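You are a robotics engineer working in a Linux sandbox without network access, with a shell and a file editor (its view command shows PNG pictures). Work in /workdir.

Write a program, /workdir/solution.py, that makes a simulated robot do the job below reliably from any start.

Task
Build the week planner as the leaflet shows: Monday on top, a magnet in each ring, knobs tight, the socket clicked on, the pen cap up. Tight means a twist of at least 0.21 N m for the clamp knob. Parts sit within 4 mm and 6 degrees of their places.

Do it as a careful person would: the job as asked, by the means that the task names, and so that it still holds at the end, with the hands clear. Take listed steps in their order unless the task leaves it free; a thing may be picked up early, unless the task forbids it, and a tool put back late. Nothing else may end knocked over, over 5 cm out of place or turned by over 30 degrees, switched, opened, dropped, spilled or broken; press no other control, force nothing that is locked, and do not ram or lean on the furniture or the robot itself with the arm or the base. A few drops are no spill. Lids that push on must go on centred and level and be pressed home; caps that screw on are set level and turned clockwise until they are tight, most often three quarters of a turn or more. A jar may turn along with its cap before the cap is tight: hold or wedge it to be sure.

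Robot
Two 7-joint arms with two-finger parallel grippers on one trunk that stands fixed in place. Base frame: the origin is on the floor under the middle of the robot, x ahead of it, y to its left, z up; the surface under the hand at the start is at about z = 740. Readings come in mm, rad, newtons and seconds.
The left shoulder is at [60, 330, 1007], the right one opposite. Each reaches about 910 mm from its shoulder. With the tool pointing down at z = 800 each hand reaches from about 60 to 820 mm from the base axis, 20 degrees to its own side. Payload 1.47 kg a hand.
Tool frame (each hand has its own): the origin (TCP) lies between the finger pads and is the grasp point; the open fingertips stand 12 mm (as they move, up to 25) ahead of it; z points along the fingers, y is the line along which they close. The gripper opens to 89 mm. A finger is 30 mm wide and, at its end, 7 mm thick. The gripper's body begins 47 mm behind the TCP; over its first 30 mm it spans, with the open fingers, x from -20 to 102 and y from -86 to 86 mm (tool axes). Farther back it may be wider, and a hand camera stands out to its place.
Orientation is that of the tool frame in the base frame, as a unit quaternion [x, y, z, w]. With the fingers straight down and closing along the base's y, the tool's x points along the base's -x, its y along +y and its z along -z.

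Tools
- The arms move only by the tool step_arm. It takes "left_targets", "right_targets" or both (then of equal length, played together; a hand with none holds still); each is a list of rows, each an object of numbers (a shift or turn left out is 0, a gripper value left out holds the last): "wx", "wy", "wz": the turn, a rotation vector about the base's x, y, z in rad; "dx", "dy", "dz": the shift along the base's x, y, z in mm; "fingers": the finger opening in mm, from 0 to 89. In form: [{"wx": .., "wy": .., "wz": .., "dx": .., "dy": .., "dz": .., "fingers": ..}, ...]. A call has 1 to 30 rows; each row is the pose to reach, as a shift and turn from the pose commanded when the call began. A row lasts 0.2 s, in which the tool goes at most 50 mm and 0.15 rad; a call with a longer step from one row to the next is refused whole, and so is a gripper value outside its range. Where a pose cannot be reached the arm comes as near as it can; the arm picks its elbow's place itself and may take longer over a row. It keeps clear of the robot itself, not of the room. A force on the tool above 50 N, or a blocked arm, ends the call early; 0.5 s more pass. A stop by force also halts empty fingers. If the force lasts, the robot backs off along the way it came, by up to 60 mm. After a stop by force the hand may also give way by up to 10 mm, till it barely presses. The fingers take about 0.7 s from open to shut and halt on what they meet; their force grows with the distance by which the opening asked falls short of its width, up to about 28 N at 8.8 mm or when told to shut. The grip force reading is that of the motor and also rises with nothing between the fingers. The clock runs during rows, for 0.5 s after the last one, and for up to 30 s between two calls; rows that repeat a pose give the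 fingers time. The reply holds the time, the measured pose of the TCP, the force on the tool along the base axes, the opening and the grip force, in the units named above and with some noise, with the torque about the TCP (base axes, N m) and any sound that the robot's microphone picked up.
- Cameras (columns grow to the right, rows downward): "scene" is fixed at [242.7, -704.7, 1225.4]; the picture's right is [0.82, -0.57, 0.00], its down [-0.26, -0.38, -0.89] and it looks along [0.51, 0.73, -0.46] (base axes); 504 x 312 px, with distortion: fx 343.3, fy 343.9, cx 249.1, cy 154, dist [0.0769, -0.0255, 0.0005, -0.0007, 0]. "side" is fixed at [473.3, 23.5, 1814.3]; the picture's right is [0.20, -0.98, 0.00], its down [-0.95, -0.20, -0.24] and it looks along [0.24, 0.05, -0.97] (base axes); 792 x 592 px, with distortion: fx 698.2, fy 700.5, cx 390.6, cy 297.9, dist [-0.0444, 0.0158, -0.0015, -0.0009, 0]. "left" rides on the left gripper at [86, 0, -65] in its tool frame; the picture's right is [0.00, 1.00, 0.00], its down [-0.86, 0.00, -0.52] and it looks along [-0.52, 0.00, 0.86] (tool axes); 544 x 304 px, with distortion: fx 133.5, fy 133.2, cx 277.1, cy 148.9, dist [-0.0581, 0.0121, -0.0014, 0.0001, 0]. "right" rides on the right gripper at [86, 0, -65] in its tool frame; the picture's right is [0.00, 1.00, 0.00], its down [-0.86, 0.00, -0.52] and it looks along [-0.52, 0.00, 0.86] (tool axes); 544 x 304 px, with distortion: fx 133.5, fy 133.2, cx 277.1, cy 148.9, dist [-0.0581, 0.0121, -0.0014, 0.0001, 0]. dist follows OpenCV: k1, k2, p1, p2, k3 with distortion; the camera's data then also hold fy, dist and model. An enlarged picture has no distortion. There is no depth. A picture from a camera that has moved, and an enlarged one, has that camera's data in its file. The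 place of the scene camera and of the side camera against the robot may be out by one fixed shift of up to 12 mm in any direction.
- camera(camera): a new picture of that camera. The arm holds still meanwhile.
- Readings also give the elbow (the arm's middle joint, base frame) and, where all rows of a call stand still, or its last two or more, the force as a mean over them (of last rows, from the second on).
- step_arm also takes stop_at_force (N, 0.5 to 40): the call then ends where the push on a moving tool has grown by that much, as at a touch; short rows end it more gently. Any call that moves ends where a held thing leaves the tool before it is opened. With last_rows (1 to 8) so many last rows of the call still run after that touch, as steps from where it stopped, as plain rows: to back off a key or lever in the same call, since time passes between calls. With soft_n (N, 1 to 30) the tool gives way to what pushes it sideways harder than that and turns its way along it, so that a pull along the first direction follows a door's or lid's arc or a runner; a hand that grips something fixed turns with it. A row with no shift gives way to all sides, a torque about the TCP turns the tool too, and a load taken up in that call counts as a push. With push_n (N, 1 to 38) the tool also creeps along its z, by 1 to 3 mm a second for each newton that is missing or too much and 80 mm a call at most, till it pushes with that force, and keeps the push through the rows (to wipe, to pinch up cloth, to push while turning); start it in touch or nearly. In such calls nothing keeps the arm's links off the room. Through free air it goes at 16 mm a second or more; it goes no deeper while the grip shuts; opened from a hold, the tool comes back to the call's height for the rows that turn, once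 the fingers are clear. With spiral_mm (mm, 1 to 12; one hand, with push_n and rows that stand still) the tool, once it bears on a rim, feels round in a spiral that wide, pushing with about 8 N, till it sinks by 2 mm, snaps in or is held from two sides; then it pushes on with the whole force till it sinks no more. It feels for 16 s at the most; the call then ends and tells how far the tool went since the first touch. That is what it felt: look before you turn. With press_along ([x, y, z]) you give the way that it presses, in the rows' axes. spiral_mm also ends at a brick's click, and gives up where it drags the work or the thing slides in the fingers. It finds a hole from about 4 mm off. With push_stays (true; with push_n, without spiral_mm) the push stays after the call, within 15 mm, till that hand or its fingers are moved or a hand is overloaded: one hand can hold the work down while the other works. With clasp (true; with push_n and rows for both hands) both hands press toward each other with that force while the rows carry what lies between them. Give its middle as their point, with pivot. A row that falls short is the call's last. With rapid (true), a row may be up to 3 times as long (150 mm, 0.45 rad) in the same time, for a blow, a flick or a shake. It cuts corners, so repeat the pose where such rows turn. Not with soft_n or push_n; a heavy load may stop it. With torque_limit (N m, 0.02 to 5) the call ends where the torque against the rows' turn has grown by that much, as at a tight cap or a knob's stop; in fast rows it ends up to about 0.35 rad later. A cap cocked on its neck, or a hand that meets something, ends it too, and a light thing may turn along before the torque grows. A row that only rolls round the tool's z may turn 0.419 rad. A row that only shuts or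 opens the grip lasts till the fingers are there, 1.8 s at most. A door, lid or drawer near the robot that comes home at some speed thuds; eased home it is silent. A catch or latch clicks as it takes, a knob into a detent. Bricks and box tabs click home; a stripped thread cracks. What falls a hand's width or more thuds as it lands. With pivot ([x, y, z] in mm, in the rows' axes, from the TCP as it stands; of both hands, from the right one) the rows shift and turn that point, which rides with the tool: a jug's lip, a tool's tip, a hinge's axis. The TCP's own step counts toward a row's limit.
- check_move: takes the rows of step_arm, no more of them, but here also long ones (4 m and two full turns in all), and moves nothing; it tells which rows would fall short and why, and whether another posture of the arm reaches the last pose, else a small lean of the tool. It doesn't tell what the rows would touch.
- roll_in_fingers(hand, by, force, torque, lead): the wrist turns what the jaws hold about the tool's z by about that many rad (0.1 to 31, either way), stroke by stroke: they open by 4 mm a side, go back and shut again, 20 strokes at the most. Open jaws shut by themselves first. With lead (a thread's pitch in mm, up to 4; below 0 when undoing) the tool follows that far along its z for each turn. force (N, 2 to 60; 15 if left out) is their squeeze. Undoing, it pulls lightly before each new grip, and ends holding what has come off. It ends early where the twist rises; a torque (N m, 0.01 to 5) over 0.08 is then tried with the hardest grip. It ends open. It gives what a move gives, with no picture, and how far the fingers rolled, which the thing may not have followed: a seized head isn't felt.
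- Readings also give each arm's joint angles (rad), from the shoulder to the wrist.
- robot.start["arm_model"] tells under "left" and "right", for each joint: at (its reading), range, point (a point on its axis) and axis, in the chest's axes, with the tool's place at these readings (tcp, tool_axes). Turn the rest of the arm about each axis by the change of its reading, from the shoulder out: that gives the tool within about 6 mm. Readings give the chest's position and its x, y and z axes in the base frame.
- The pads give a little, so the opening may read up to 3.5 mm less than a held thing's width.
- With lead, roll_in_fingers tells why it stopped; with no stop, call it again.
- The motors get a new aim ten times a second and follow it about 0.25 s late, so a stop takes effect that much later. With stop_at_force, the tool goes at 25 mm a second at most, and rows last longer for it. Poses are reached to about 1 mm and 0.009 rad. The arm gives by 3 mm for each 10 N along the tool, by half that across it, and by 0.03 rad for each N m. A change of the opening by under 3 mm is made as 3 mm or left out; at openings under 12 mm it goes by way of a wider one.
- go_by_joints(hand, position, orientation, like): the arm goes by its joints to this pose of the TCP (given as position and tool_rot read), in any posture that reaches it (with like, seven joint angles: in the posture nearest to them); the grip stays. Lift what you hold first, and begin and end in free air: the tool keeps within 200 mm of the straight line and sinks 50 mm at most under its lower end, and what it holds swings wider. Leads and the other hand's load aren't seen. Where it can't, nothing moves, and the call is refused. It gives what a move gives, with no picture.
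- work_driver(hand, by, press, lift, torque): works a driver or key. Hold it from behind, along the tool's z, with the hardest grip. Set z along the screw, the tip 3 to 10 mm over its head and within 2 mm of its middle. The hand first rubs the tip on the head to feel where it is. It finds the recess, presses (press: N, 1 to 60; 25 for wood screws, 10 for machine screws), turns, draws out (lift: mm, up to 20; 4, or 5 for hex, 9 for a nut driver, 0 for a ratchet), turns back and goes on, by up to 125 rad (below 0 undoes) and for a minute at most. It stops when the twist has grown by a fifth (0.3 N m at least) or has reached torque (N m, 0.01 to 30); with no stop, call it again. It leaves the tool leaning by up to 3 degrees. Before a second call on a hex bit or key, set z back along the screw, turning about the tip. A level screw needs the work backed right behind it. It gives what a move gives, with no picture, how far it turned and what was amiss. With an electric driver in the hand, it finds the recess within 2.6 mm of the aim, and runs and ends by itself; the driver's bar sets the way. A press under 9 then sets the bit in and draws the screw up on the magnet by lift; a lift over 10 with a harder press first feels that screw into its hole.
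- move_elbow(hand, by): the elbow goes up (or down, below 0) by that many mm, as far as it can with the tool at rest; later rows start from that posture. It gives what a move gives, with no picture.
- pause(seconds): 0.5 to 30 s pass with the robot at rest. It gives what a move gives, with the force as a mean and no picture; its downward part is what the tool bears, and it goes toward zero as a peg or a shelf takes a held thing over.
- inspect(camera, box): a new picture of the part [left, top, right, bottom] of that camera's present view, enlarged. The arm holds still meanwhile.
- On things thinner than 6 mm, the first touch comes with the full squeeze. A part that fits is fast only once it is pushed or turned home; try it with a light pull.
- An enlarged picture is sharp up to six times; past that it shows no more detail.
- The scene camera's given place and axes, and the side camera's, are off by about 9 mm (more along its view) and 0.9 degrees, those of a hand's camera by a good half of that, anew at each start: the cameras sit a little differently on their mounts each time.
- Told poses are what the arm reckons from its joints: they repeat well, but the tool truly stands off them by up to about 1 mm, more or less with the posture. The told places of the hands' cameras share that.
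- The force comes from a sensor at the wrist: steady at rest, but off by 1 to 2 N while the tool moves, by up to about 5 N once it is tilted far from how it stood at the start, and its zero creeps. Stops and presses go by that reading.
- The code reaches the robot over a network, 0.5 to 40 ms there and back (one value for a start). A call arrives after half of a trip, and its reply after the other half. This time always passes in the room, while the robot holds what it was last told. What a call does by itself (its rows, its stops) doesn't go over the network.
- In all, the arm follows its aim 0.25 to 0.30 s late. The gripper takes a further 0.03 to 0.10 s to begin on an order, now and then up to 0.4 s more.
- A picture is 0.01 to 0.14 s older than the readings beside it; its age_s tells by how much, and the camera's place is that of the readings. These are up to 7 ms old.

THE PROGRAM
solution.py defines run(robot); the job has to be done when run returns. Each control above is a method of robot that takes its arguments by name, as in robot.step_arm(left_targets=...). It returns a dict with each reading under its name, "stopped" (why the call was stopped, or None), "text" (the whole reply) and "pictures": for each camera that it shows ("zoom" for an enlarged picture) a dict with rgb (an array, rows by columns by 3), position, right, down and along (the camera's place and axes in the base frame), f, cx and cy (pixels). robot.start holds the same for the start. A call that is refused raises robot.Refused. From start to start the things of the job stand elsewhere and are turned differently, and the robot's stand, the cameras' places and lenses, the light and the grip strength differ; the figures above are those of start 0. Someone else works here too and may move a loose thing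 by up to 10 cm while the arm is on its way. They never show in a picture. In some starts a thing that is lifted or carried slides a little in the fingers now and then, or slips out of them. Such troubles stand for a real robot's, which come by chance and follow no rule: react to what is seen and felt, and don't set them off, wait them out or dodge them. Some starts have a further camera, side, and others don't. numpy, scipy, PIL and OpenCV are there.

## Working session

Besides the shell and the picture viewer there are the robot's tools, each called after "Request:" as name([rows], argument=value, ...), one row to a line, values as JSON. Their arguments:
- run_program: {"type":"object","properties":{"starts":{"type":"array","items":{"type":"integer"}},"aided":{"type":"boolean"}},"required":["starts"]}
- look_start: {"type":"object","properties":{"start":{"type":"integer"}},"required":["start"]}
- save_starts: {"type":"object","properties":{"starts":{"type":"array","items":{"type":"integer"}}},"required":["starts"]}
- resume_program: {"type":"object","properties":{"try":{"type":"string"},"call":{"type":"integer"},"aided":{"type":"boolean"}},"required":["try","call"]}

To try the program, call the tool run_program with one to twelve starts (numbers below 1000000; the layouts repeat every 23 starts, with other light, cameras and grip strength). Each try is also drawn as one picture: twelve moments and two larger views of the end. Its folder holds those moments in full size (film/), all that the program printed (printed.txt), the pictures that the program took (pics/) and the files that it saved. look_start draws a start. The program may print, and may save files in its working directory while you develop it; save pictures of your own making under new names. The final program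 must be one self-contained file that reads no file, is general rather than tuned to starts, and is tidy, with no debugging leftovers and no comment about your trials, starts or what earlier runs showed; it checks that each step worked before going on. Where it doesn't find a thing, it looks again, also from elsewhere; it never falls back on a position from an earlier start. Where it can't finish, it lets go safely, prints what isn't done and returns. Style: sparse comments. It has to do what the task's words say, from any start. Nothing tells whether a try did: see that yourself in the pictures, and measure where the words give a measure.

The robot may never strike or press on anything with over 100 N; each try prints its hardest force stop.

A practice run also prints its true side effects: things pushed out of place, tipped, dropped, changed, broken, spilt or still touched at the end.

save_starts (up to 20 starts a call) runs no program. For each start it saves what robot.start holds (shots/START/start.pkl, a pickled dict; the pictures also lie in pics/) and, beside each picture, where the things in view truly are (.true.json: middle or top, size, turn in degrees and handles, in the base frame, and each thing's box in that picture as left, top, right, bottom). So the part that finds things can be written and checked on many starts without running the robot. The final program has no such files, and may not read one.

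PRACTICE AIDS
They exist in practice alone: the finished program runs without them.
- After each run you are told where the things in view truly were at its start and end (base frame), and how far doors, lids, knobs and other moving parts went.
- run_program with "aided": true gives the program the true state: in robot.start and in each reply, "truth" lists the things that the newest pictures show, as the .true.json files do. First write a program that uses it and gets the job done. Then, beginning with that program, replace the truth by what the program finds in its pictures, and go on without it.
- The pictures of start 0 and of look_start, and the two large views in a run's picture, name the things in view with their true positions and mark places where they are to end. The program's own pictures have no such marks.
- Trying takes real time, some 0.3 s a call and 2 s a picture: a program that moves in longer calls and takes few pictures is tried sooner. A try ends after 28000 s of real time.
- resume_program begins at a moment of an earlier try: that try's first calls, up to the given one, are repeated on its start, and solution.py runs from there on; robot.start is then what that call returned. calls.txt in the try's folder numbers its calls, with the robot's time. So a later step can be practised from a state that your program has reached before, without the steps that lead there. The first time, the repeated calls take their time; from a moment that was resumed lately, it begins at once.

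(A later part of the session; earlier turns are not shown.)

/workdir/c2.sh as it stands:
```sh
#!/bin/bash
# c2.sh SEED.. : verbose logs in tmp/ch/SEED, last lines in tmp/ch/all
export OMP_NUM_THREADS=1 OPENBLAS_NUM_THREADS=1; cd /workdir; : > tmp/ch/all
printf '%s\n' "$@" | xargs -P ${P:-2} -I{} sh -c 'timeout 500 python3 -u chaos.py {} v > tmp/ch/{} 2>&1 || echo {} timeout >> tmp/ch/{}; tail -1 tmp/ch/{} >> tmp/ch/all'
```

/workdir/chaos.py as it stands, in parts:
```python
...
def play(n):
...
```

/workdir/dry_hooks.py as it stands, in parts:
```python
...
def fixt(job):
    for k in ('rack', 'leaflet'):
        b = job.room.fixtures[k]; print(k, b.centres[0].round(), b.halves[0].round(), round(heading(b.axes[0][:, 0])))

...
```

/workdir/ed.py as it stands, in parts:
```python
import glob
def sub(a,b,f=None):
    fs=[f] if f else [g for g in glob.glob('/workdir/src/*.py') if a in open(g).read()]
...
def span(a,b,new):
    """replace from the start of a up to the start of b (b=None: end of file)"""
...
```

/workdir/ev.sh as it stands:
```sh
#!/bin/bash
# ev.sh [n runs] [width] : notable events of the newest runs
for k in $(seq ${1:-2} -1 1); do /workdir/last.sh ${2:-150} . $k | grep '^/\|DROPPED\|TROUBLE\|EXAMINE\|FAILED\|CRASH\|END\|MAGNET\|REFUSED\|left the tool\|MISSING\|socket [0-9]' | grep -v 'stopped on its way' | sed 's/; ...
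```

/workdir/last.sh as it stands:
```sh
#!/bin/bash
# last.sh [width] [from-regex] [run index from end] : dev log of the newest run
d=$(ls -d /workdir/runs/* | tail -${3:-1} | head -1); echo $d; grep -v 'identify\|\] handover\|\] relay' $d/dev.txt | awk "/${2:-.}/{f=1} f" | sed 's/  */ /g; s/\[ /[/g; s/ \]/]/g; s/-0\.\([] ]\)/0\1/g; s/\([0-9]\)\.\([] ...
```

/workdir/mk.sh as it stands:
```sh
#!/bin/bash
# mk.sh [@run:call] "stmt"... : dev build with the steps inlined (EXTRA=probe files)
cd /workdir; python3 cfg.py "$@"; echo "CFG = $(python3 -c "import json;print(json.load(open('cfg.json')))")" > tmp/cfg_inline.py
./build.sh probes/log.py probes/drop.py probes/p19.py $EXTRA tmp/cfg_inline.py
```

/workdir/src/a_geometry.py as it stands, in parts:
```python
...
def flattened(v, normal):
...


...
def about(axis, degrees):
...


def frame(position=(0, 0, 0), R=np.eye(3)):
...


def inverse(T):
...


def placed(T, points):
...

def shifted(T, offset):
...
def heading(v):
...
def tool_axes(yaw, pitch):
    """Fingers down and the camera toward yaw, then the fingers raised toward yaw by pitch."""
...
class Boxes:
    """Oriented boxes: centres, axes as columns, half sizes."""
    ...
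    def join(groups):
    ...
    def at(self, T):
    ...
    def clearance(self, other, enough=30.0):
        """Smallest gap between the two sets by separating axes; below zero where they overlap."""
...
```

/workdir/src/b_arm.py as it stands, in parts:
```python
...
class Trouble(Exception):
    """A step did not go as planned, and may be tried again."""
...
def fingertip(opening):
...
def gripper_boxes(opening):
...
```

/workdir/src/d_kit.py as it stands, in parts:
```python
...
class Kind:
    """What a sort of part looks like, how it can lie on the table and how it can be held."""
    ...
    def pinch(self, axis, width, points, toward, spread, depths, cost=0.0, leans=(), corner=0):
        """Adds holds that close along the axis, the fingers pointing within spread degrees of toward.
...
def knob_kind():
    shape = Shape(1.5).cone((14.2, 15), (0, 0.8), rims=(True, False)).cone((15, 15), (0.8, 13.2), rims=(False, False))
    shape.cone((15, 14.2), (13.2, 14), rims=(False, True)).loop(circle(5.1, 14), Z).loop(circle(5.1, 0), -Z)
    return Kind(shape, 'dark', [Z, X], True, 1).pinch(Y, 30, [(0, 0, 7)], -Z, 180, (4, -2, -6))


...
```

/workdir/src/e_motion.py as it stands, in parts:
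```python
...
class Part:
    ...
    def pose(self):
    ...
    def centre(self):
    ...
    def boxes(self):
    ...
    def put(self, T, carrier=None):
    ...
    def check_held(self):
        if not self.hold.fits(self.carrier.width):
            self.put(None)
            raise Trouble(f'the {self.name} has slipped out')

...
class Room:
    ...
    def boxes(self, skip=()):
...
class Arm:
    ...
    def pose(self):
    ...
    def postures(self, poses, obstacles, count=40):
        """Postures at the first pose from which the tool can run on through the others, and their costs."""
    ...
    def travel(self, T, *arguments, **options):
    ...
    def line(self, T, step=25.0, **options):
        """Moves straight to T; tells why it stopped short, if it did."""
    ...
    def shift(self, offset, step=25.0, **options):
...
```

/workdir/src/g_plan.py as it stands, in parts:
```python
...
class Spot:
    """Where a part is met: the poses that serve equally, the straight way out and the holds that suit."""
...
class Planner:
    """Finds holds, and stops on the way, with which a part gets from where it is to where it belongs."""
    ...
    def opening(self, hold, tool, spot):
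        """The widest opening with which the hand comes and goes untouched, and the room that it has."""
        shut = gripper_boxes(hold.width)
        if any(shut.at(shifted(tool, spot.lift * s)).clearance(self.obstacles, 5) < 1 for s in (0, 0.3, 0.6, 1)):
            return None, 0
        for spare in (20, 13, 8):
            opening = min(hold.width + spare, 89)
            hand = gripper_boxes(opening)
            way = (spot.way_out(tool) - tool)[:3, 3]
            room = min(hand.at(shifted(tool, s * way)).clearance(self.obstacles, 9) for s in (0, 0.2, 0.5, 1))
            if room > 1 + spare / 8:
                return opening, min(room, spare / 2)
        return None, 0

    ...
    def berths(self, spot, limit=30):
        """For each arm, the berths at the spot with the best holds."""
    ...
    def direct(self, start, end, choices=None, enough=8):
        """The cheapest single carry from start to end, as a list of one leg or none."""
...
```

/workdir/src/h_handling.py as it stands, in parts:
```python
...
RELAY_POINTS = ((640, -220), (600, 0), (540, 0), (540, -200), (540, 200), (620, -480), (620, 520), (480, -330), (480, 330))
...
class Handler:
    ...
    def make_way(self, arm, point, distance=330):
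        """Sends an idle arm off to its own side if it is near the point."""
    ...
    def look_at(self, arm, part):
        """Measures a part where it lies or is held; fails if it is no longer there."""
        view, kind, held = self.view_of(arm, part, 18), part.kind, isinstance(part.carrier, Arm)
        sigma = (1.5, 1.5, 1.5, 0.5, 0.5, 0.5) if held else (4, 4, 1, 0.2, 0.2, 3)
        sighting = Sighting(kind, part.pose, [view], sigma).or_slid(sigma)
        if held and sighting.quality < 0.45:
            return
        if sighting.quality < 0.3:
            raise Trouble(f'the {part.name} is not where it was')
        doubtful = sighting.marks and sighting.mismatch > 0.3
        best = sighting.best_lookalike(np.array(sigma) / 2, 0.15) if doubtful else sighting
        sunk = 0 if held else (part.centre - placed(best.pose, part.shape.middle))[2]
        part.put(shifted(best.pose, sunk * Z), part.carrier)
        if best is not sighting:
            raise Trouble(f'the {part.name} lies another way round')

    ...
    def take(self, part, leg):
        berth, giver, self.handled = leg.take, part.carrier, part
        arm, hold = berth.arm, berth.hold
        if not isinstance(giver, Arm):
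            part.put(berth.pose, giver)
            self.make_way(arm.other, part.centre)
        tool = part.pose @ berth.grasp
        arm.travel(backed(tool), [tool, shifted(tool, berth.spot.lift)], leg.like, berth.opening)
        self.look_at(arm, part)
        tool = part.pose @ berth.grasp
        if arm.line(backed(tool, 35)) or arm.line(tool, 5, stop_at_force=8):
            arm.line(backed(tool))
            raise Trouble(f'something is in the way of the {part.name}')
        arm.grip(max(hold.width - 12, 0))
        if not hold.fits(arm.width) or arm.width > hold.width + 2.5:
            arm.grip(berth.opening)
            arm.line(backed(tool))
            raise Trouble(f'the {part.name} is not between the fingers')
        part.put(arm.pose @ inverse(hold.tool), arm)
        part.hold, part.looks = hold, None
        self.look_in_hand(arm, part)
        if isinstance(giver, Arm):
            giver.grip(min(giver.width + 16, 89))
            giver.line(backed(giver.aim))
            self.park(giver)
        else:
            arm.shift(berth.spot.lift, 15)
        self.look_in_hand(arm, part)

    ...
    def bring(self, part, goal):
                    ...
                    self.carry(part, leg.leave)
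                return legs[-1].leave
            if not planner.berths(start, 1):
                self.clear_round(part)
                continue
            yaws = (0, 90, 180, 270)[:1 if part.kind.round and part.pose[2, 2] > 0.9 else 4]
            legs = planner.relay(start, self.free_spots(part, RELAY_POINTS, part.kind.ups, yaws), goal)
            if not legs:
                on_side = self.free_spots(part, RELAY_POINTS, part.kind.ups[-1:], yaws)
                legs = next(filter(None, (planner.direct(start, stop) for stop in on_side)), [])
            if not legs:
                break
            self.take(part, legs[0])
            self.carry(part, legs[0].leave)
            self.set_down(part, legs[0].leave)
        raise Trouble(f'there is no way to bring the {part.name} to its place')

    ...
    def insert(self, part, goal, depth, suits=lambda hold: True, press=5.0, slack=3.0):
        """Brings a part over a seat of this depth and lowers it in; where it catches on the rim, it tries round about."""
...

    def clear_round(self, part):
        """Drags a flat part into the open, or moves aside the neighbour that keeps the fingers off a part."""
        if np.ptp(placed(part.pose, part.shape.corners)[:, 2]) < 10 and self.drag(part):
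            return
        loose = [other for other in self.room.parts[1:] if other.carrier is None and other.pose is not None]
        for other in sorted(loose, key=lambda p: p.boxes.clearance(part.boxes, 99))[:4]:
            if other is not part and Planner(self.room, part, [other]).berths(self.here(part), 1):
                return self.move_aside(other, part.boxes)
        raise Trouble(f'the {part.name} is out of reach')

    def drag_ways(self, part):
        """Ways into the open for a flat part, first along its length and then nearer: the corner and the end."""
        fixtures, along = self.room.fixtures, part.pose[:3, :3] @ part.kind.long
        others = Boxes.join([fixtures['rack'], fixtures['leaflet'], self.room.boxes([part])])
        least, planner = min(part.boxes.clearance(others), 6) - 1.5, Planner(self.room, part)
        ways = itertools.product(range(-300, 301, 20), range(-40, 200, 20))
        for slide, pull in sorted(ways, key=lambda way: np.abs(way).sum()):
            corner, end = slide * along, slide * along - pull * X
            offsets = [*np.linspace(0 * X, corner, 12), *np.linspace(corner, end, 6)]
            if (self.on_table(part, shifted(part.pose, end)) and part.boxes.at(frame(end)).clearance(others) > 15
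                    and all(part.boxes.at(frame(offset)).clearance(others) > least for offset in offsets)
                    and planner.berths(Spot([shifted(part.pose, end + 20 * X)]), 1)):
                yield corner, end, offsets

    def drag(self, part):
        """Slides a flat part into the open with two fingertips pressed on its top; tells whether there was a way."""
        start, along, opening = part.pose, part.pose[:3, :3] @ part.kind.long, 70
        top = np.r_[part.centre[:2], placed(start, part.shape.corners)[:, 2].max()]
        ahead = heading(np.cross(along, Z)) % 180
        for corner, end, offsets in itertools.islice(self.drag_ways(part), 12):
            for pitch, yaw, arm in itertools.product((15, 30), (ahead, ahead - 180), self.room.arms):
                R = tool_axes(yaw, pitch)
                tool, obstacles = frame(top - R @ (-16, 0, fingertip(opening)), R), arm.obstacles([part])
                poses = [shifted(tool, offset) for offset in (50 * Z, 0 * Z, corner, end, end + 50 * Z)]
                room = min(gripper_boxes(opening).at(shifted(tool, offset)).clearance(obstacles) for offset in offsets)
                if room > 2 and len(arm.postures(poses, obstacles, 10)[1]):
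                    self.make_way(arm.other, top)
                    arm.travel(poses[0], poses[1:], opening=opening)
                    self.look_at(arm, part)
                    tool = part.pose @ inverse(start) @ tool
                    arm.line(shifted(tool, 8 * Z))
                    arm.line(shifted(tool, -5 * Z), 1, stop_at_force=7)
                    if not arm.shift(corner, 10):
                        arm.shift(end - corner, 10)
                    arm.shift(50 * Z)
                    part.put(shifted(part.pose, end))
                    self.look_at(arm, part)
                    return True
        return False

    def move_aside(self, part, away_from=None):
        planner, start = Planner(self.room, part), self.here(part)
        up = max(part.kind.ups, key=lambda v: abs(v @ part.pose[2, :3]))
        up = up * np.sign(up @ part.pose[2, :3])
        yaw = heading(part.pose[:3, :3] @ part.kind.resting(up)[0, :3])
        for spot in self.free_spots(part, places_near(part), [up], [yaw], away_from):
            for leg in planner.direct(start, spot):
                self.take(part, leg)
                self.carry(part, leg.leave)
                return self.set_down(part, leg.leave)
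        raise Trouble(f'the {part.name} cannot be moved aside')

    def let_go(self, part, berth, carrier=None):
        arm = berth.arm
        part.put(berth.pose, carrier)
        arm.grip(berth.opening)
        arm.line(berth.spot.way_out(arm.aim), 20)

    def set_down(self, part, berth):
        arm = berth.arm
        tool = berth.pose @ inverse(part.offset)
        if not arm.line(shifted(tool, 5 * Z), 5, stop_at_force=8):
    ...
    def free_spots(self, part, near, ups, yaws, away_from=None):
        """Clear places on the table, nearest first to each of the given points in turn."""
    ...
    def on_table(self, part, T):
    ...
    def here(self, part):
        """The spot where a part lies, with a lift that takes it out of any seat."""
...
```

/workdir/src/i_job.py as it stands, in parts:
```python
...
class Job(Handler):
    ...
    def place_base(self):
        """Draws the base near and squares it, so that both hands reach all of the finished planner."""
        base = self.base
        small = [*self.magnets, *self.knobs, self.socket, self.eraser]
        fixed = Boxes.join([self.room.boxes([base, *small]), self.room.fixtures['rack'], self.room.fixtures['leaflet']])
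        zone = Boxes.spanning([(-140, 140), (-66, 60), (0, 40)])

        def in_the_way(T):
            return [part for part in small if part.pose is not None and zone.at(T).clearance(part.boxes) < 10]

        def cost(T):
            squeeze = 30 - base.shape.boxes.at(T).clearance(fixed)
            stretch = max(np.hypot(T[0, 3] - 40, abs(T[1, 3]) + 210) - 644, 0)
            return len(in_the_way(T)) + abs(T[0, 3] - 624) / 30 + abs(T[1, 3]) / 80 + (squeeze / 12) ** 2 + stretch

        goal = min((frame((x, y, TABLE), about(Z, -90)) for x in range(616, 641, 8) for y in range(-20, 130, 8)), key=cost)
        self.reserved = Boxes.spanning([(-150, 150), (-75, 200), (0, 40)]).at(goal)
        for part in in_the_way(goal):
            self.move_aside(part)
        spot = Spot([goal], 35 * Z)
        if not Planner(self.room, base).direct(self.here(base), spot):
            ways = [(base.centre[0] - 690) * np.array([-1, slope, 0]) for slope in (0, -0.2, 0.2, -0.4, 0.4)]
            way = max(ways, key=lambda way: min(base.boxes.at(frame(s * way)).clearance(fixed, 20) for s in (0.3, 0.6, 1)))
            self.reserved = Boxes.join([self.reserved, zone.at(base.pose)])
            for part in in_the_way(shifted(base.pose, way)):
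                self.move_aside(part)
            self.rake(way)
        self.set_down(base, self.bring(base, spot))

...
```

```bash
cd /workdir && cat > tmp/q1.py <<'E'
import sys; sys.path.insert(0,'/workdir')
import chaos
from chaos import *
J=[]; _s=chaos.setup
def st(n): J.append(_s(n)); return J[0]
chaos.setup=st; play(int(sys.argv[1])); job=J[0]
for p in job.room.parts:
    if p.carrier is None and p.pose is not None: print(p.name,p.centre.round(),round(heading(p.pose[:3,:3]@p.kind.long)),end='; ')
fixt(job)
p=next(p for p in job.room.parts if sys.argv[2] in p.name and p.carrier is None)
print(len(Planner(job.room,p,job.room.parts).berths(job.here(p),5)))
for o in job.room.parts:
    if Planner(job.room,p,[o]).berths(job.here(p),1): print(o.name,o.centre,o.boxes.clearance(p.boxes,200))
E
python3 tmp/q1.py 9 post | ./sq | cut -c1-900;  ./sq < tmp/ch/all | tail -n +14 | cut -c1-300
```

```text
9 FAIL 3:!post is out of reach 279 55s
base [624 44 761] -90; head rail [751 -281 750] 1; post [546 33 751] 88; Friday strip [716 355 759] -90; Thursday strip [544 331 755] -88; Wednesday strip [773 369 755] -91; Tuesday strip [623 358 759] -92; Monday strip [680 355 759] -90; pen [825 320 751] -90; socket [718 -316 764] 0; magnet [609 -255 751] 0; magnet [547 -240 751] 0; magnet [519 61 751] 0; magnet [647 -340 751] 0; magnet [587 -380 751] 0; eraser [829 -356 753] 10; knob [710 -384 747] 0; knob [566 -314 747] 0; rack [680 355 742] [78 85 2] 0
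leaflet [1112 136 780] [153 220 40] -13
10
base [624 44 760.55] 3.896405496639961
19 OK nolow:21 746 81s
```

```bash
cd /workdir && sleep 200; ./sq < tmp/ch/all | tail -n +14 | cut -c1-300; pgrep -f chaos.py | wc -l
```

```text
19 OK nolow:21 746 81s
21 FAIL 6:fell Wednes[785 292]u[0 1 0]; !Wednesday strip is out of reach 376 68s
22 OK 666 52s
20 FAIL 10:fell knob[607 -355]u[1 0 0]; moved knob[716 -212]u[-1 0 0]; !there is no way to bring knob to its place; fell knob[593 -189]u[1 0 0]; moved knob[619 -221]u[-1 0 0]; moved knob[692 -216]u[-1 0 0] 742 212s
23 OK short:21 579 44s
24 OK nolow:8 710 72s
7
```

```bash
cd /workdir && python3 - <<'E'
from ed import *
sub("""                on_side = self.free_spots(part, RELAY_POINTS, part.kind.ups[-1:], yaws)
                legs = next(filter(None, (planner.direct(start, stop) for stop in on_side)), [])
""","""                ups = sorted(part.kind.ups, key=lambda up: abs(abs(up[2]) - abs(part.pose[2, 2])), reverse=True)
                stops = self.free_spots(part, RELAY_POINTS, ups, yaws)
                legs = next(filter(None, (planner.direct(start, stop) for stop in stops)), [])
""")
E
python3 tmp/q1.py 21 Wedn | ./sq | cut -c1-900;  ./sq < tmp/ch/20 | grep -A40 'STEP 10' | grep -v glide | cut -c1-170 | head -12
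```

```text
 drag False [785 292 743] [785 292 743] 0.9s
 drag False [785 292 743] [785 292 743] 0.9s
 drag False [785 292 743] [785 292 743] 1.0s
 drag False [785 292 743] [785 292 743] 0.9s
 drag False [785 292 743] [785 292 743] 1.0s
 drag False [785 292 743] [785 292 743] 0.9s
 drag False [785 292 743] [785 292 743] 1.0s
 drag False [785 292 743] [785 292 743] 0.9s
21 FAIL 6:fell Wednes[785 292]u[0 1 0]; !Wednesday strip is out of reach 376 72s
base [624 36 761] -90; head rail [687 -460 750] 180; Wednesday strip [785 292 743] -98; Tuesday strip [628 355 759] -90; Monday strip [681 381 759] -90; pen [825 320 751] -90; socket [712 -372 764] 0; magnet [567 240 751] 0; magnet [512 32 751] 0; magnet [627 -220 751] 0; magnet [609 -132 751] 0; magnet [547 -160 751] 0; eraser [805 -338 753] -7; knob [634 -330 747] 0; knob [634 -394 747] 0; rack [680 355 742] [78 85 2] 0
leaflet [1077 -59 780] [153 219 40] 0
0
 STEP 10 the right knob
 TAKE knob right c4.9 h[0 0 27] o50 [648 -346 767] z[0 0 -1] x[1 0 0] -> [644 -84 980] z[0 0 -1] x[0.3 -1 0]
 TROUBLE @
 TAKE knob right c3.3 h[-20 0 7] o43 [607 -355 775] z[0 0 -1] x[0.8 -0.5 0] -> [647 -220 775] z[0 0 -1] x[1 0 0]
 TAKE knob right c2.2 h[-20 0 7] o50 [647 -220 775] z[0 0 -1] x[1 0 0] -> [647 -220 775] z[0 0 -1] x[1 0 0]
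 TROUBLE @
 TAKE knob right c3.3 h[-19 0 2] o50 [711 -213 774] z[0.26 0.03 -0.97] x[-1 -0.1 -0.3] -> [642 -220 774] z[0.26 0 -0.97] x[-1 0 -0.3]
 TAKE knob right c2.3 h[-19 0 2] o50 [642 -220 774] z[0.26 0 -0.97] x[-1 0 -0.3] -> [642 -220 774] z[0.26 0 -0.97] x[-1 0 -0.3]
 TAKE knob right c2.3 h[-19 0 2] o50 [642 -220 774] z[0.26 0 -0.97] x[-1 0 -0.3] -> [642 -220 774] z[0.26 0 -0.97] x[-1 0 -0.3]
 TAKE knob right c2.3 h[-19 0 2] o50 [642 -220 774] z[0.26 0 -0.97] x[-1 0 -0.3] -> [642 -220 774] z[0.26 0 -0.97] x[-1 0 -0.3]
 TROUBLE there is no way to bring the knob to its place
 TAKE knob right c2.3 h[-19 0 2] o50 [642 -220 774] z[0.26 0 -0.97] x[1 0 0.3] -> [642 -220 774] z[0.26 0 -0.97] x[1 0 0.3]
```

```bash
cd /workdir && python3 - <<'E'
from ed import *
sub("""    return Kind(shape, 'dark', [Z, X], True, 1).pinch(Y, 30, [(0, 0, 7)], -Z, 180, (4, -2, -6))
""","""    kind = Kind(shape, 'dark', [Z, X], True, 1)
    kind.spins = [flip @ spin for flip in kind.lookalikes for spin in kind.spins]
    return kind.pinch(Y, 30, [(0, 0, 7)], -Z, 180, (4, -2, -6))
""")
span("    def clear_round(self, part):","    def drag(self, part):",'''    def clear_round(self, part):
        """Moves aside the neighbour that keeps the fingers off a part, or drags the part into the open."""
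        flat = np.ptp(placed(part.pose, part.shape.corners)[:, 2]) < 10
        if flat and self.drag(part):
            return
        loose = [other for other in self.room.parts[1:] if other.carrier is None and other.pose is not None]
        for other in sorted(loose, key=lambda p: p.boxes.clearance(part.boxes, 99))[:4]:
            if other is not part and Planner(self.room, part, [other]).berths(self.here(part), 1):
                if self.move_aside(other, part.boxes):
                    return
        if flat or not part.kind.slender or not self.drag(part):
            raise Trouble(f'the {part.name} is out of reach')

    def drag_ways(self, part):
        """Ways into the open for a long part, first lengthwise or sideways and then nearer: the corner and the end."""
        fixtures, along = self.room.fixtures, part.pose[:3, :3] @ part.kind.long
        others = Boxes.join([fixtures['rack'], fixtures['leaflet'], self.room.boxes([part])])
        least, planner = min(part.boxes.clearance(others), 6) - 1.5, Planner(self.room, part)
        ways = sorted(itertools.product(range(-300, 301, 20), range(-40, 200, 20)), key=lambda way: np.abs(way).sum())
        for direction, (slide, pull) in itertools.product((flattened(along, Z), Y), ways):
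            corner, end = slide * direction, slide * direction - pull * X
            offsets = [*np.linspace(0 * X, corner, 12), *np.linspace(corner, end, 6)]
            if (self.on_table(part, shifted(part.pose, end)) and part.boxes.at(frame(end)).clearance(others) > 15
                    and all(part.boxes.at(frame(offset)).clearance(others) > least for offset in offsets)
                    and planner.berths(Spot([shifted(part.pose, end + 20 * X)]), 1)):
                yield corner, end, offsets

''')
sub("""    def move_aside(self, part, away_from=None):
""",'''    def move_aside(self, part, away_from=None):
        """Puts a part down in a clear place nearby; tells whether there was a way."""
''')
sub("""                return self.set_down(part, leg.leave)
        raise Trouble(f'the {part.name} cannot be moved aside')
""","""                self.set_down(part, leg.leave)
                return True
        return False

    def clear_away(self, parts):
        \"\"\"Moves all the parts aside, in whichever order the fingers can get at them.\"\"\"
        while parts:
            moved = next(filter(self.move_aside, parts), None)
            if moved is None:
                raise Trouble(f'the {parts[0].name} cannot be moved aside')
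            parts.remove(moved)
""")
sub("""        for part in in_the_way(goal):
            self.move_aside(part)
""","""        self.clear_away(in_the_way(goal))
""")
sub("""            for part in in_the_way(shifted(base.pose, way)):
                self.move_aside(part)
""","""            self.clear_away(in_the_way(shifted(base.pose, way)))
""")
E
./sq < tmp/ch/all | tail -n +20 | cut -c1-300; pkill xargs; pkill -f chaos.py; (nohup ./c2.sh 5 9 20 21 14 7 16 $(seq 29 60) >/dev/null 2>&1 &) ; sleep 560; ./sq < tmp/ch/all | cut -c1-400
```

```text
25 FAIL 21:moved pen[786 291]u[1 -0.3 0]; !pen is out of reach 778 121s
26 OK 775 104s
5 OK 651 70s
9 OK 821 93s
21 FAIL 6:fell Wednes[785 292]u[0 1 0]; !Wednesday strip is out of reach 376 54s
20 OK nolow:15 848 213s
7 FAIL 9:fell head r[699 74]u[0 0 1]; !head rail is out of reach 429 92s
14 FAIL 21:moved pen[792 348]u[-1 0.3 0]; !pen is out of reach nolow:15 nolow:11 803 271s
16 FAIL 9:fell head r[759 -256]u[0 0 1]; fell head r[762 14]u[0 0 -1]; !head rail is out of reach 340 66s
29 OK 726 80s
30 FAIL 7:fell Tuesda[728 39]u[0 -1 0]; !Tuesday strip is out of reach 362 61s
31 OK 619 54s
```

```bash
cd /workdir && for r in runs/0[2-7]*; do [ -f $r/dev.txt ] && { a=$(grep -c 'TAKE' $r/dev.txt); m=$(grep -o 'TROUBLE the .* \(is not where it was\|has slipped out\|is not between the fingers\)' $r/dev.txt | sed 's/TROUBLE the //; s/ is not where it was/?/; s/ has slipped out/!/; s/ is not between the fingers/#/; s/ strip//' | uniq | head -12 | tr '\n' ' '); [ $a -gt 8 ] && echo "${r#runs/} $a: $m"; }; done | cut -c1-150
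```

```text
020_start1 10: post! Friday! 
025_start0 15: 
026_start2 11: 
027_start9 19: magnet# base? 
028_start0 32: base? magnet? magnet# base? 
029_start1 25: Wednesday! knob# base? 
030_start9 10: 
031_start4 11: magnet# 
034_start12 23: 
034_start3 10: 
036_start12 12: 
039_start12 9: 
041_start3 16: 
041_start8 14: Friday! 
042_start0 21: 
042_start7 18: base! Tuesday! 
043_start3 30: 
043_start5 66: Friday# knob# magnet? socket? 
044_start0 22: base? 
044_start7 23: post? 
046_start1 23: 
046_start10 30: eraser? socket? 
046_start13 24: 
046_start20 9: 
057_start7 21: magnet? 
068_start7 16: 
069_start10 27: 
069_start20 35: magnet? 
070_start2007 32: 
070_start2012 26: magnet? 
071_start2015 30: magnet? 
071_start2018 22: 
```

```bash
cd /workdir && ./sq < tmp/ch/all | tail -n +11 | cut -c1-300; python3 - <<'E'
from ed import *
sub("for spare in (20, 13, 8):","for spare in (20, 13, 8, 5):")
span("    def drag_ways(self, part):","    def move_aside(",'''    def drag_ways(self, part, along):
        """Ways into the open for a long part, first lengthwise and then nearer: the corner and the end."""
        fixtures = self.room.fixtures
        others = Boxes.join([fixtures['rack'], fixtures['leaflet'], self.room.boxes([part])])
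        least, planner = min(part.boxes.clearance(others), 6) - 1.5, Planner(self.room, part)
        ways = sorted(itertools.product(range(-300, 301, 20), range(-40, 200, 20)), key=lambda way: np.abs(way).sum())
        for skew, (slide, pull) in itertools.product((0, 4, -4, 10, -10), ways):
            corner = slide * about(Z, skew) @ along
            end = corner - pull * X
            offsets = [*np.linspace(0 * X, corner, 12), *np.linspace(corner, end, 6)]
            if (self.on_table(part, shifted(part.pose, end)) and part.boxes.at(frame(end)).clearance(others) > 15
                    and all(part.boxes.at(frame(offset)).clearance(others) > least for offset in offsets)
                    and planner.berths(Spot([shifted(part.pose, end + 20 * X)]), 1)):
                yield corner, end, offsets

    def drag(self, part):
        """Slides a long part into the open with two fingertips pressed on its top; tells whether there was a way."""
        start, along = part.pose, flattened(part.pose[:3, :3] @ part.kind.long, Z)
        top = np.r_[part.centre[:2], placed(start, part.shape.corners)[:, 2].max()]
        tip = 0.35 * np.ptp(part.shape.corners @ part.kind.long) * along
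        stances = [(top, tool_axes(heading(along) + yaw, pitch), 70) for pitch in (15, 30) for yaw in (90, -90)]
        stances += [(top - s * tip, tool_axes(heading(s * tip), pitch), 8) for pitch in (30, 50) for s in (1, -1)]
        ways = itertools.islice(self.drag_ways(part, along), 12)
        for (point, R, opening), (corner, end, offsets), arm in itertools.product(stances, ways, self.room.arms):
            tool, obstacles = frame(point - R @ (-16, 0, fingertip(opening)), R), arm.obstacles([part])
            poses = [shifted(tool, offset) for offset in (50 * Z, 0 * Z, corner, end, end + 50 * Z)]
            room = min(gripper_boxes(opening).at(shifted(tool, offset)).clearance(obstacles) for offset in offsets)
            if room > 2 and len(arm.postures(poses, obstacles, 10)[1]):
                break
        else:
            return False
        self.make_way(arm.other, top)
        arm.travel(poses[0], poses[1:], opening=opening)
        self.look_at(arm, part)
        tool = part.pose @ inverse(start) @ tool
        arm.line(shifted(tool, 8 * Z))
        arm.line(shifted(tool, -5 * Z), 1, stop_at_force=7)
        if not arm.shift(corner, 10):
            arm.shift(end - corner, 10)
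        arm.shift(50 * Z)
        part.put(shifted(part.pose, end))
        self.look_at(arm, part)
        return True

''')
E
sleep 400;  ./sq < tmp/ch/all | tail -n +11 | cut -c1-300
```

```text
32 OK 11:fell knob[709 -411]u[0 0 1]; !right arm has no way to [544 234 802] 732 80s
32 OK 11:fell knob[709 -411]u[0 0 1]; !right arm has no way to [544 234 802] 732 80s
33 OK 577 58s
34 OK nolow:21 short:21 short:18 739 76s
35 OK 732 72s
37 OK 563 68s
38 OK 637 68s
36 OK 656 164s
39 OK nolow:21 700 95s
40 OK nolow:11 713 95s
41 OK 571 54s
```

```bash
cd /workdir && ./sq < tmp/ch/all | tail -n +21 | cut -c1-300; pkill xargs; pkill -f chaos.py; timeout 570 ./c2.sh 25 21 30 7 16 3;  ./sq < tmp/ch/all | cut -c1-300; grep -h 'drag True' tmp/ch/{25,21,30,7,16,3}
```

```text
42 OK 790 81s
21 OK 887 83s
25 FAIL 21:moved pen[786 291]u[1 -0.3 0]; !there is no way to bring pen to its place 1016 143s
30 OK nolow:7 864 104s
7 OK 788 88s
16 FAIL 9:fell head r[759 -256]u[0 0 1]; fell head r[762 14]u[0 0 -1]; !head rail is out of reach 340 84s
3 OK 745 73s
  drag True [786. 291. 748.] [786. 291. 748.] 0.4s
  drag True [786. 291. 748.] [786. 291. 748.] 0.4s
  drag True [786. 291. 748.] [786. 291. 748.] 0.4s
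  drag True [786. 291. 748.] [786. 291. 748.] 0.4s
  drag True [786. 291. 748.] [786. 291. 748.] 0.4s
  drag True [786. 291. 748.] [786. 291. 748.] 0.3s
  drag True [786. 291. 748.] [786. 291. 748.] 0.3s
  drag True [786. 291. 748.] [786. 291. 748.] 0.3s
  drag True [786. 291. 748.] [786. 291. 748.] 0.4s
  drag True [786. 291. 748.] [786. 291. 748.] 0.4s
  drag True [786. 291. 748.] [786. 291. 748.] 0.4s
  drag True [786. 291. 748.] [786. 291. 748.] 0.4s
  drag True [786. 291. 748.] [786. 291. 748.] 0.4s
  drag True [786. 291. 748.] [786. 291. 748.] 0.3s
  drag True [786. 291. 748.] [786. 291. 748.] 0.3s
  drag True [786. 291. 748.] [786. 291. 748.] 0.3s
  drag True [786. 291. 748.] [786. 291. 748.] 0.4s
  drag True [786. 291. 748.] [786. 291. 748.] 0.4s
  drag True [786. 291. 748.] [786. 291. 748.] 0.4s
  drag True [786. 291. 748.] [786. 291. 748.] 0.4s
  drag True [786. 291. 748.] [786. 291. 748.] 0.4s
  drag True [786. 291. 748.] [786. 291. 748.] 0.3s
  drag True [786. 291. 748.] [786. 291. 748.] 0.3s
  drag True [786. 291. 748.] [786. 291. 748.] 0.3s
  drag True [786. 291. 748.] [786. 291. 748.] 0.4s
  drag True [786. 291. 748.] [786. 291. 748.] 0.3s
  drag True [786. 291. 748.] [786. 291. 748.] 0.3s
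  drag True [786. 291. 748.] [786. 291. 748.] 0.3s
  drag True [786. 291. 748.] [786. 291. 748.] 0.4s
  drag True [786. 291. 748.] [786. 291. 748.] 0.3s
  drag True [786. 291. 748.] [786. 291. 748.] 0.4s
  drag True [786. 291. 748.] [786. 291. 748.] 0.3s
  drag True [787. 340. 743.] [731. 580. 743.] 1.4s
  drag True [728.  39. 743.] [ 729. -120.  743.] 2.4s
  drag True [ 667. -125.  748.] [ 588. -114.  748.] 1.2s
  drag True [787. 340. 743.] [731. 580. 743.] 1.4s
  drag True [785. 372. 743.] [718. 572. 743.] 1.5s
```

```bash
cd /workdir && python3 - <<'E'
from ed import *
sub("""                    and planner.berths(Spot([shifted(part.pose, end + 20 * X)]), 1)):""",
"""                    and all(planner.berths(Spot([shifted(part.pose, end + lag * X)]), 1) for lag in (20, 0))):""")
E
timeout 300 ./c2.sh 25 43;  ./sq < tmp/ch/all | cut -c1-300; grep -h 'drag True' tmp/ch/25 | head -3; ./mk.sh "whole()"
```

```text
43 OK short:21 752 89s
25 OK 736 92s
  drag True [786. 291. 748.] [785. 310. 748.] 0.7s
2539 solution.py
```

Request:
run_program(starts=[3,7], aided=true)

```text
start 3: the program ran to its end; ended at 2271 s after 1730 calls; force stops 0; side effects: none; picture: runs/072_start3/film.png
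truly, at the start (base frame, mm): planner base middle [717.0, 73.0, 760.0], turned -92.0 degrees; grooved post middle [635.0, -172.0, 751.0], turned -91.0 degrees; grooved post middle [637.0, -126.0, 751.0], turned -87.0 degrees; head rail middle [643.0, -276.0, 750.0], turned -4.0 degrees; day strip middle [716.0, 363.0, 759.0], turned -90.0 degrees; pin magnet middle [557.0, 162.0, 751.0], turned -54.0 degrees; day strip middle [569.0, 366.0, 755.0], turned -80.0 degrees; pin magnet middle [527.0, 92.0, 751.0], turned -57.0 degrees; day strip middle [785.0, 372.0, 743.0], turned -88.0 degrees; pin magnet middle [603.0, -2.0, 751.0], turned -85.0 degrees; day strip middle [635.0, 338.0, 759.0], turned -96.0 degrees; pin magnet middle [575.0, 111.0, 751.0], turned -97.0 degrees; day strip middle [680.0, 369.0, 759.0], turned -90.0 degrees; pin magnet middle [555.0, 38.0, 751.0], turned -87.0 degrees; planner pen middle [825.0, 320.0, 751.0], turned -180.0 degrees; mini eraser middle [882.0, -248.0, 753.0], turned 2.0 degrees
truly, at the end (base frame, mm): planner base middle [722.0, 52.0, 760.0], turned -88.0 degrees; grooved post middle [738.0, 167.0, 856.0], turned -89.0 degrees; grooved post middle [745.0, -63.0, 856.0], turned 92.0 degrees; head rail middle [741.0, 52.0, 944.0], turned 92.0 degrees; day strip middle [742.0, 52.0, 795.0], turned -88.0 degrees; pin magnet middle [727.0, 52.0, 885.0], turned -88.0 degrees; day strip middle [742.0, 51.0, 825.0], turned -88.0 degrees; pin magnet middle [728.0, 18.0, 916.0], turned -89.0 degrees; day strip middle [742.0, 53.0, 855.0], turned -88.0 degrees; pin magnet middle [728.0, 16.0, 796.0], turned 92.0 degrees; day strip middle [741.0, 53.0, 885.0], turned -88.0 degrees; pin magnet middle [726.0, 88.0, 824.0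], turned -88.0 degrees; day strip middle [741.0, 53.0, 915.0], turned -88.0 degrees; pin magnet middle [730.0, -19.0, 855.0], turned 92.0 degrees; planner pen middle [690.0, -62.0, 835.0], turned -56.0 degrees; mini eraser middle [689.0, 111.0, 761.0], turned 92.0 degrees
The week planner is built.

start 7: the program ran to its end; ended at 2328 s after 1709 calls; force stops 0; side effects: none; picture: runs/072_start7/film.png
truly, at the start (base frame, mm): planner base middle [699.0, 53.0, 760.0], turned -115.0 degrees; grooved post middle [714.0, -154.0, 751.0], turned -82.0 degrees; grooved post middle [696.0, -228.0, 751.0], turned -89.0 degrees; head rail middle [666.0, -284.0, 750.0], turned 4.0 degrees; day strip middle [729.0, 360.0, 759.0], turned -90.0 degrees; pin magnet middle [559.0, 146.0, 751.0], turned -70.0 degrees; day strip middle [553.0, 373.0, 755.0], turned -90.0 degrees; pin magnet middle [531.0, 94.0, 751.0], turned -107.0 degrees; day strip middle [787.0, 340.0, 743.0], turned -91.0 degrees; pin magnet middle [531.0, 46.0, 751.0], turned -88.0 degrees; day strip middle [573.0, 353.0, 743.0], turned -90.0 degrees; pin magnet middle [555.0, -9.0, 751.0], turned -87.0 degrees; day strip middle [671.0, 333.0, 759.0], turned -105.0 degrees; pin magnet middle [535.0, -97.0, 751.0], turned -76.0 degrees; planner pen middle [825.0, 320.0, 751.0], turned -180.0 degrees; mini eraser middle [879.0, -278.0, 753.0], turned -8.0 degrees
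truly, at the end (base frame, mm): planner base middle [721.0, 18.0, 760.0], turned -93.0 degrees; grooved post middle [734.0, -98.0, 856.0], turned 87.0 degrees; grooved post middle [747.0, 132.0, 856.0], turned -94.0 degrees; head rail middle [741.0, 17.0, 944.0], turned 87.0 degrees; day strip middle [740.0, 18.0, 795.0], turned -93.0 degrees; pin magnet middle [728.0, 55.0, 827.0], turned -93.0 degrees; day strip middle [741.0, 18.0, 825.0], turned -93.0 degrees; pin magnet middle [726.0, 18.0, 885.0], turned -93.0 degrees; day strip middle [741.0, 18.0, 855.0], turned -93.0 degrees; pin magnet middle [724.0, -17.0, 914.0], turned -93.0 degrees; day strip middle [740.0, 18.0, 885.0], turned -93.0 degrees; pin magnet middle [724.0, -18.0, 796.0], turned 87.0 degrees; day strip middle [740.0, 18.0, 915.0], turned -93.0 degrees; pin magnet middle [722.0, -53.0, 856.0], turned -93.0 degrees; planner pen middle [679.0, -92.0, 835.0], turned -64.0 degrees; mini eraser middle [694.0, 79.0, 761.0], turned 87.0 degrees
The week planner is built.
```

```bash
cd /workdir; ./ev.sh 2 400 | ./sq | sed 's/ g-*[0-9.]* F[-0-9.,]*//g; s/ base true.*//' | cut -c1-200 | head -70
```

```text
/workdir/runs/072_start3
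[79] TROUBLE the magnet is not between the fingers
[104] EXAMINE magnet True [589 222 751] up [0 0 1] moved [1 0] q [0.59] [31, 32, 33] true[-0.3 -0.2 0.7] y-56 t0 mm 0.30 14s
[800] ~ stopped in row 3 (left hand): the held thing left the tool
[842] MAGNET 4 L33ON P0.4,-0.5 [-11.5 -1 0.9] t90
[919] MAGNET 3 L33- - ON P0.2,-1.3 [-12 -1 -0.1] t91
[1045] MAGNET 2 R33- - - R33ON P0.4,-1.5 [-10.5 0.5 -0.2] t90
[1229] MAGNET 1 L33- - L33- - L33- ON P0.2,-2.0 [-11.7 0.6 -1] t90
[1290] ~ stopped in row 7 (right hand): the held thing left the tool
[1317] EXAMINE magnet True [678 -149 752] up [0 0 1] moved [1 33] q [0.56] [193, 194, 195] true[0.6 -0.2 0.4] y-59 t0 mm 0.30 11s
[1351] MAGNET 0 R33- R33ON P0.2,-2.7 [-12 -0.9 0.9] t90
[1391] TROUBLE the eraser is not where it was
[1416] EXAMINE eraser True [541 -160 755] up [0.01 0.01 1] moved [2 1] q [0.54] [214, 215, 216] true[0.5 -0.2 -1.9] y0 t0 mm 0.00 14s
[1423] TROUBLE the eraser is not where it was
[1450] EXAMINE eraser True [541 -160 755] up [0 0.01 1] moved [3 1] q [0.5] [224, 225, 226] true[0.5 -0.4 -2.2] y0 t0 mm 0.00 15s
[1457] TROUBLE the eraser is not where it was
[1485] EXAMINE eraser True [541 -160 756] up [-0.01 -0.01 1] moved [3 179] q [0.52] [234, 235, 236] true[0.8 -0.3 -2.8] y0 t0 mm 0.00 15s
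[1492] TROUBLE the eraser is not where it was
[1522] EXAMINE eraser True [541 -160 755] up [0 -0.01 1] moved [2 180] q [0.51] [244, 245, 246] true[0.6 -0.3 -2.4] y0 t0 mm 0.00 13s
[1530] TROUBLE the eraser is not where it was
[1556] EXAMINE eraser True [542 -160 755] up [0 0.01 1] moved [2 1] q [0.51] [254, 255, 256] true[0.4 -0.4 -1.5] y0 t0 mm 0.00 11s
[1670] socket 1 6:99.6 7:99.3 8:99.2 10:98.9 11:98.7 12:98.6 14:98.4 16:98.2 16:97.5 18:97.2 19:97.0 20:96.7 21:96.2 20:92.9
[1730] END t 2271 real 2403
/workdir/runs/072_start7
[242] ~ stopped in row 12 (left hand): the held thing left the tool
[274] EXAMINE Friday strip True [798 38 755] up [0 0.01 1] moved [1 0] q [0.73] [54, 55, 56] true[-0.7 0.8 0.3] y-101 t0 mm 0.19 20s
[420] ~ stopped in row 3 (left hand): the held thing left the tool
[420] TROUBLE the Wednesday strip has slipped out
[449] EXAMINE Wednesday strip True [733 579 743] up [0 -1 0.01] moved [2 1] q [0.75] [79, 80, 81] true[0 0 -0.2] y-91 t90 mm 0.00 18s
[449] found 73 78 19.9 Wedn [733 579 743]; magn MISSING
[877] ~ stopped in row 3 (left hand): the held thing left the tool
[938] MAGNET 4 L33- ON P0.6,-1.4 [-10.9 -0.1 -1.1] t90
[1013] MAGNET 3 L33- - ON P0.4,-1.5 [-12 -1.1 -0.1] t91
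[1120] MAGNET 2 L33- - - L33ON P0.6,-1.8 [-11.9 0.3 0.9] t90
[1157] MAGNET 1 L33ON P0.6,-1.4 [-11.4 -0.1 1.9] t90
[1493] MAGNET 0 R33- R33- R33- R33- R33- R33- R33- R33ON P0.4,-1.4 [-11 -0.7 0.9] t90
[1649] socket 1 4:99.4 6:99.1 8:98.8 9:98.7 10:98.4 11:98.2 12:97.3 14:97.2 16:97.0 17:96.8 18:96.6 19:96.5 17:92.9
[1709] END t 2328 real 2477
```

```bash
cd /workdir && awk '/STEP 19/,/STEP 20/' runs/072_start3/dev.txt | grep -v '\[[0-9]*, ' | ./sq | cut -c1-200 | head -40; cat show.py | cut -c1-200
```

```text
[1352] STEP 19 the eraser t 1823 real 1943
[1352] relay eraser right c7.2 h[-10 0 33] o53 [871 -248 773] z[0.5 0.02 -0.87] x[0.9 0 0.5] -> [532 -160 773] z[0.5 0 -0.87] x[0.9 0 0.5] + left c7.1 h[0 -4 31] o89 [542 -156 771] z[0 -0.26 -0.97] x[
[1352] TAKE eraser right c7.2 h[-10 0 33] o53 [871 -248 773] z[0.5 0.02 -0.87] x[0.9 0 0.5] -> [532 -160 773] z[0.5 0 -0.87] x[0.9 0 0.5]
[1357] see eraser [202] q 0.80 s 0.80 n 102 mm 0.00 d [-0.18 -0.18 1.11] [0.01 0.01 -0.66]
[1361] see eraser [203] q 0.66 s 0.66 n 58 mm 0.00 d [0.5 0.06 0.06] [0.02 0.21 -0.06]
[1363] see eraser [204] q 0.70 s 0.70 n 56 mm 0.00 d [-0.05 0.03 0.03] [0.01 0.19 -0.02]
[1363] see eraser [204] q 0.74 s 0.74 n 57 mm 0.00 d [-0.44 0.02 -1.2] [-0.06 1.73 -0.01]
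[1363] held 32.8 true[-0.2 -0.8 0.1] y2 t0
[1378] see eraser [205] q 0.58 s 0.58 n 57 mm 0.00 d [-0.03 0.06 -0.28] [0.02 0.09 0]
[1378] see eraser [205] q 0.62 s 0.62 n 57 mm 0.00 d [-0.43 -0.07 -1.71] [-0.01 1.87 -0.03]
[1383] see eraser [206] q 0.78 s 0.78 n 102 mm 0.00 d [-0.16 0.34 1.14] [0 0.01 -0.05]
[1383] TAKE eraser left c6.9 h[0 10 35] o89 [542 -149 775] z[0 -0.5 -0.87] x[0 0.9 -0.5] -> [679 111 784] z[0.5 0.01 -0.87] x[-0.9 0 -0.5]
[1391] see eraser [207] q 0.30 s 0.38 n 231 mm 0.00 d [0.31 -0.79 1.24] [0.01 0.02 0.22]
[1391] TROUBLE the eraser is not where it was
[1416] found 208 213 15.4 eras [541 -160 755]
[1416] TAKE eraser left c7.0 h[0 10 35] o89 [541 -150 777] z[0.01 -0.49 -0.87] x[0 0.9 -0.5] -> [679 111 784] z[0.5 0.01 -0.87] x[-0.9 0 -0.5]
[1423] see eraser [217] q 0.30 s 0.37 n 231 mm 0.00 d [0.69 -0.68 -1.25] [-0.08 0.07 0.01]
[1423] TROUBLE the eraser is not where it was
[1450] found 218 223 16.1 eras [541 -160 755]
[1450] TAKE eraser left c6.9 h[0 10 35] o89 [541 -149 777] z[0 -0.5 -0.87] x[0 0.9 -0.5] -> [679 111 784] z[0.5 0.01 -0.87] x[-0.9 0 -0.5]
[1457] see eraser [227] q 0.29 s 0.36 n 231 mm 0.00 d [0.37 -0.63 -1.37] [-0.04 0.08 0.24]
[1457] TROUBLE the eraser is not where it was
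[1485] found 228 233 16.7 eras [541 -160 756]
[1485] TAKE eraser left c6.9 h[0 10 35] o89 [541 -149 778] z[0 -0.5 -0.87] x[0 0.9 -0.5] -> [679 111 784] z[0.5 0.01 -0.87] x[-0.9 0 -0.5]
[1492] see eraser [237] q 0.28 s 0.34 n 231 mm 0.00 d [0.69 -0.45 -1.82] [-0.03 0.14 0.35]
[1492] TROUBLE the eraser is not where it was
[1522] found 238 243 14.7 eras [541 -160 755]
[1522] TAKE eraser left c6.9 h[0 10 35] o89 [541 -150 778] z[0 -0.49 -0.87] x[0 0.9 -0.5] -> [679 111 784] z[0.5 0.01 -0.87] x[-0.9 0 -0.5]
[1530] see eraser [247] q 0.29 s 0.37 n 231 mm 0.00 d [0.85 -0.61 -1.53] [-0.1 0.01 0.12]
[1530] TROUBLE the eraser is not where it was
[1556] found 248 253 12.5 eras [542 -160 755]
[1556] TAKE eraser left c7.0 h[0 10 35] o89 [542 -149 777] z[0 -0.49 -0.87] x[0 0.9 -0.5] -> [679 111 784] z[0.5 0.01 -0.87] x[-0.9 0 -0.5]
[1563] see eraser [257] q 0.31 s 0.38 n 230 mm 0.00 d [0.32 -0.64 -0.1] [0.09 0.02 -0.06]
[1567] see eraser [258] q 0.30 s 0.36 n 211 mm 0.00 d [-0.28 -1.45 -0.46] [0.24 0.07 0]
[1569] see eraser [259] q 0.35 s 0.35 n 210 mm 0.00 d [-0.05 0 0.02] [0.14 0.12 0.05]
[1569] see eraser [259] q 0.35 s 0.35 n 209 mm 0.00 d [-0.05 0.06 0.02] [0.24 0.11 0.05]
[1569] held 70.8 true[0 1.5 -1.4] y0 t0
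[1577] see eraser [260] q 0.40 s 0.42 n 210 mm 0.00 d [0.42 -0.09 -0.08] [-0.06 -0.11 0.04]
[1577] see eraser [260] q 0.41 s 0.43 n 212 mm 0.00 d [-0.16 0.05 -0.33] [-0.07 -1.39 0.1]
[1582] site 261 q 0.63 n 403 d [-0.36 0.08 -0.24] [0.04 0.14 0.09] eye [584 -72 886]
from t10 import *
import os, glob, copy
def show(run,cols,w,idx,plain=False):
    if run.lstrip('-').isdigit(): run=os.path.basename(sorted(glob.glob('/workdir/runs/*'))[int(run)])
    V=views(run); K=kinds(); ims=[]
    for i in idx:
        v=V[i]; last={}
        for name,g,T,s,a in v.p['fits']: last[name]=T
        items=[] if plain else [(K[n].shape,T) for n,T in last.items() if n in K]
        v.pose=v.p.get('pose2',v.pose)
        im=overlay(v,items=items,s=2)
        cv2.putText(im,str(i),(5,40),0,1.4,(0,255,255),3); ims.append(im)
    mont(ims,cols,'/workdir/tmp/m.png',w)
if __name__=='__main__':
    show(sys.argv[1],int(sys.argv[2]),int(sys.argv[3]),[int(a) for a in sys.argv[4:] if a!='p'],'p' in sys.argv)
```

```bash
cd /workdir && python3 show.py 072_start3 2 520 207 214 p && cp tmp/m.png tmp/m0.png && python3 show.py 072_start3 2 520 207 214 && python3 -c "
import cv2,numpy as np
cv2.imwrite('tmp/m.png',np.vstack([cv2.imread('tmp/m0.png'),cv2.imread('tmp/m.png')]))"; grep -B8 'eraser is not in its place' runs/070_start2007/dev.txt | ./sq | cut -c1-160
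```

```text
[1351] site 201 q 0.57 n 403 d [-0.5 -0.01 0.54] [0.13 -0.42 -0.14] eye [560 85 829]
[1351] see eraser [200, 201] q 0.32 s 0.32 n 453 mm 0.13 d [-2.35 0.4 0.17] [-0.15 -0.27 0.17]
[1351] see eraser [200, 201] q 0.39 s 0.39 n 337 mm 0.15 d [0.32 -1.13 1.76] [-0.5 -7.49 -0.05]
[1351] see eraser [200, 201] q 0.43 s 0.43 n 416 mm 0.25 d [-6.89 -0.73 -1.59] [0.13 7.45 -0.05]
[1351] lined True true[1.3 1.3 -0.4] y-93 t0 base true[-0.4 0.3 -0.4] y-93 t0
[1369] lower end [0.7 0.7 1 -0.3 0.1 0] F [-2.5 -1.4 6.1 -0.3 -0.1 0] steps 17 maxlat 2.5 maxT 0.27 Fz 3:1 3:3 1:2 1:3 1:5 1:6
[1372] site 202 q 0.63 n 422 d [-0.78 0.69 -1.58] [0.26 -0.16 0.01] eye [718 243 945]
[1372] see eraser [202] q 0.58 s 0.58 n 114 mm 0.00 d [0.78 -2.98 -2.84] [0.45 -0.17 0.13]
[1372] TROUBLE the eraser is not in its place
```

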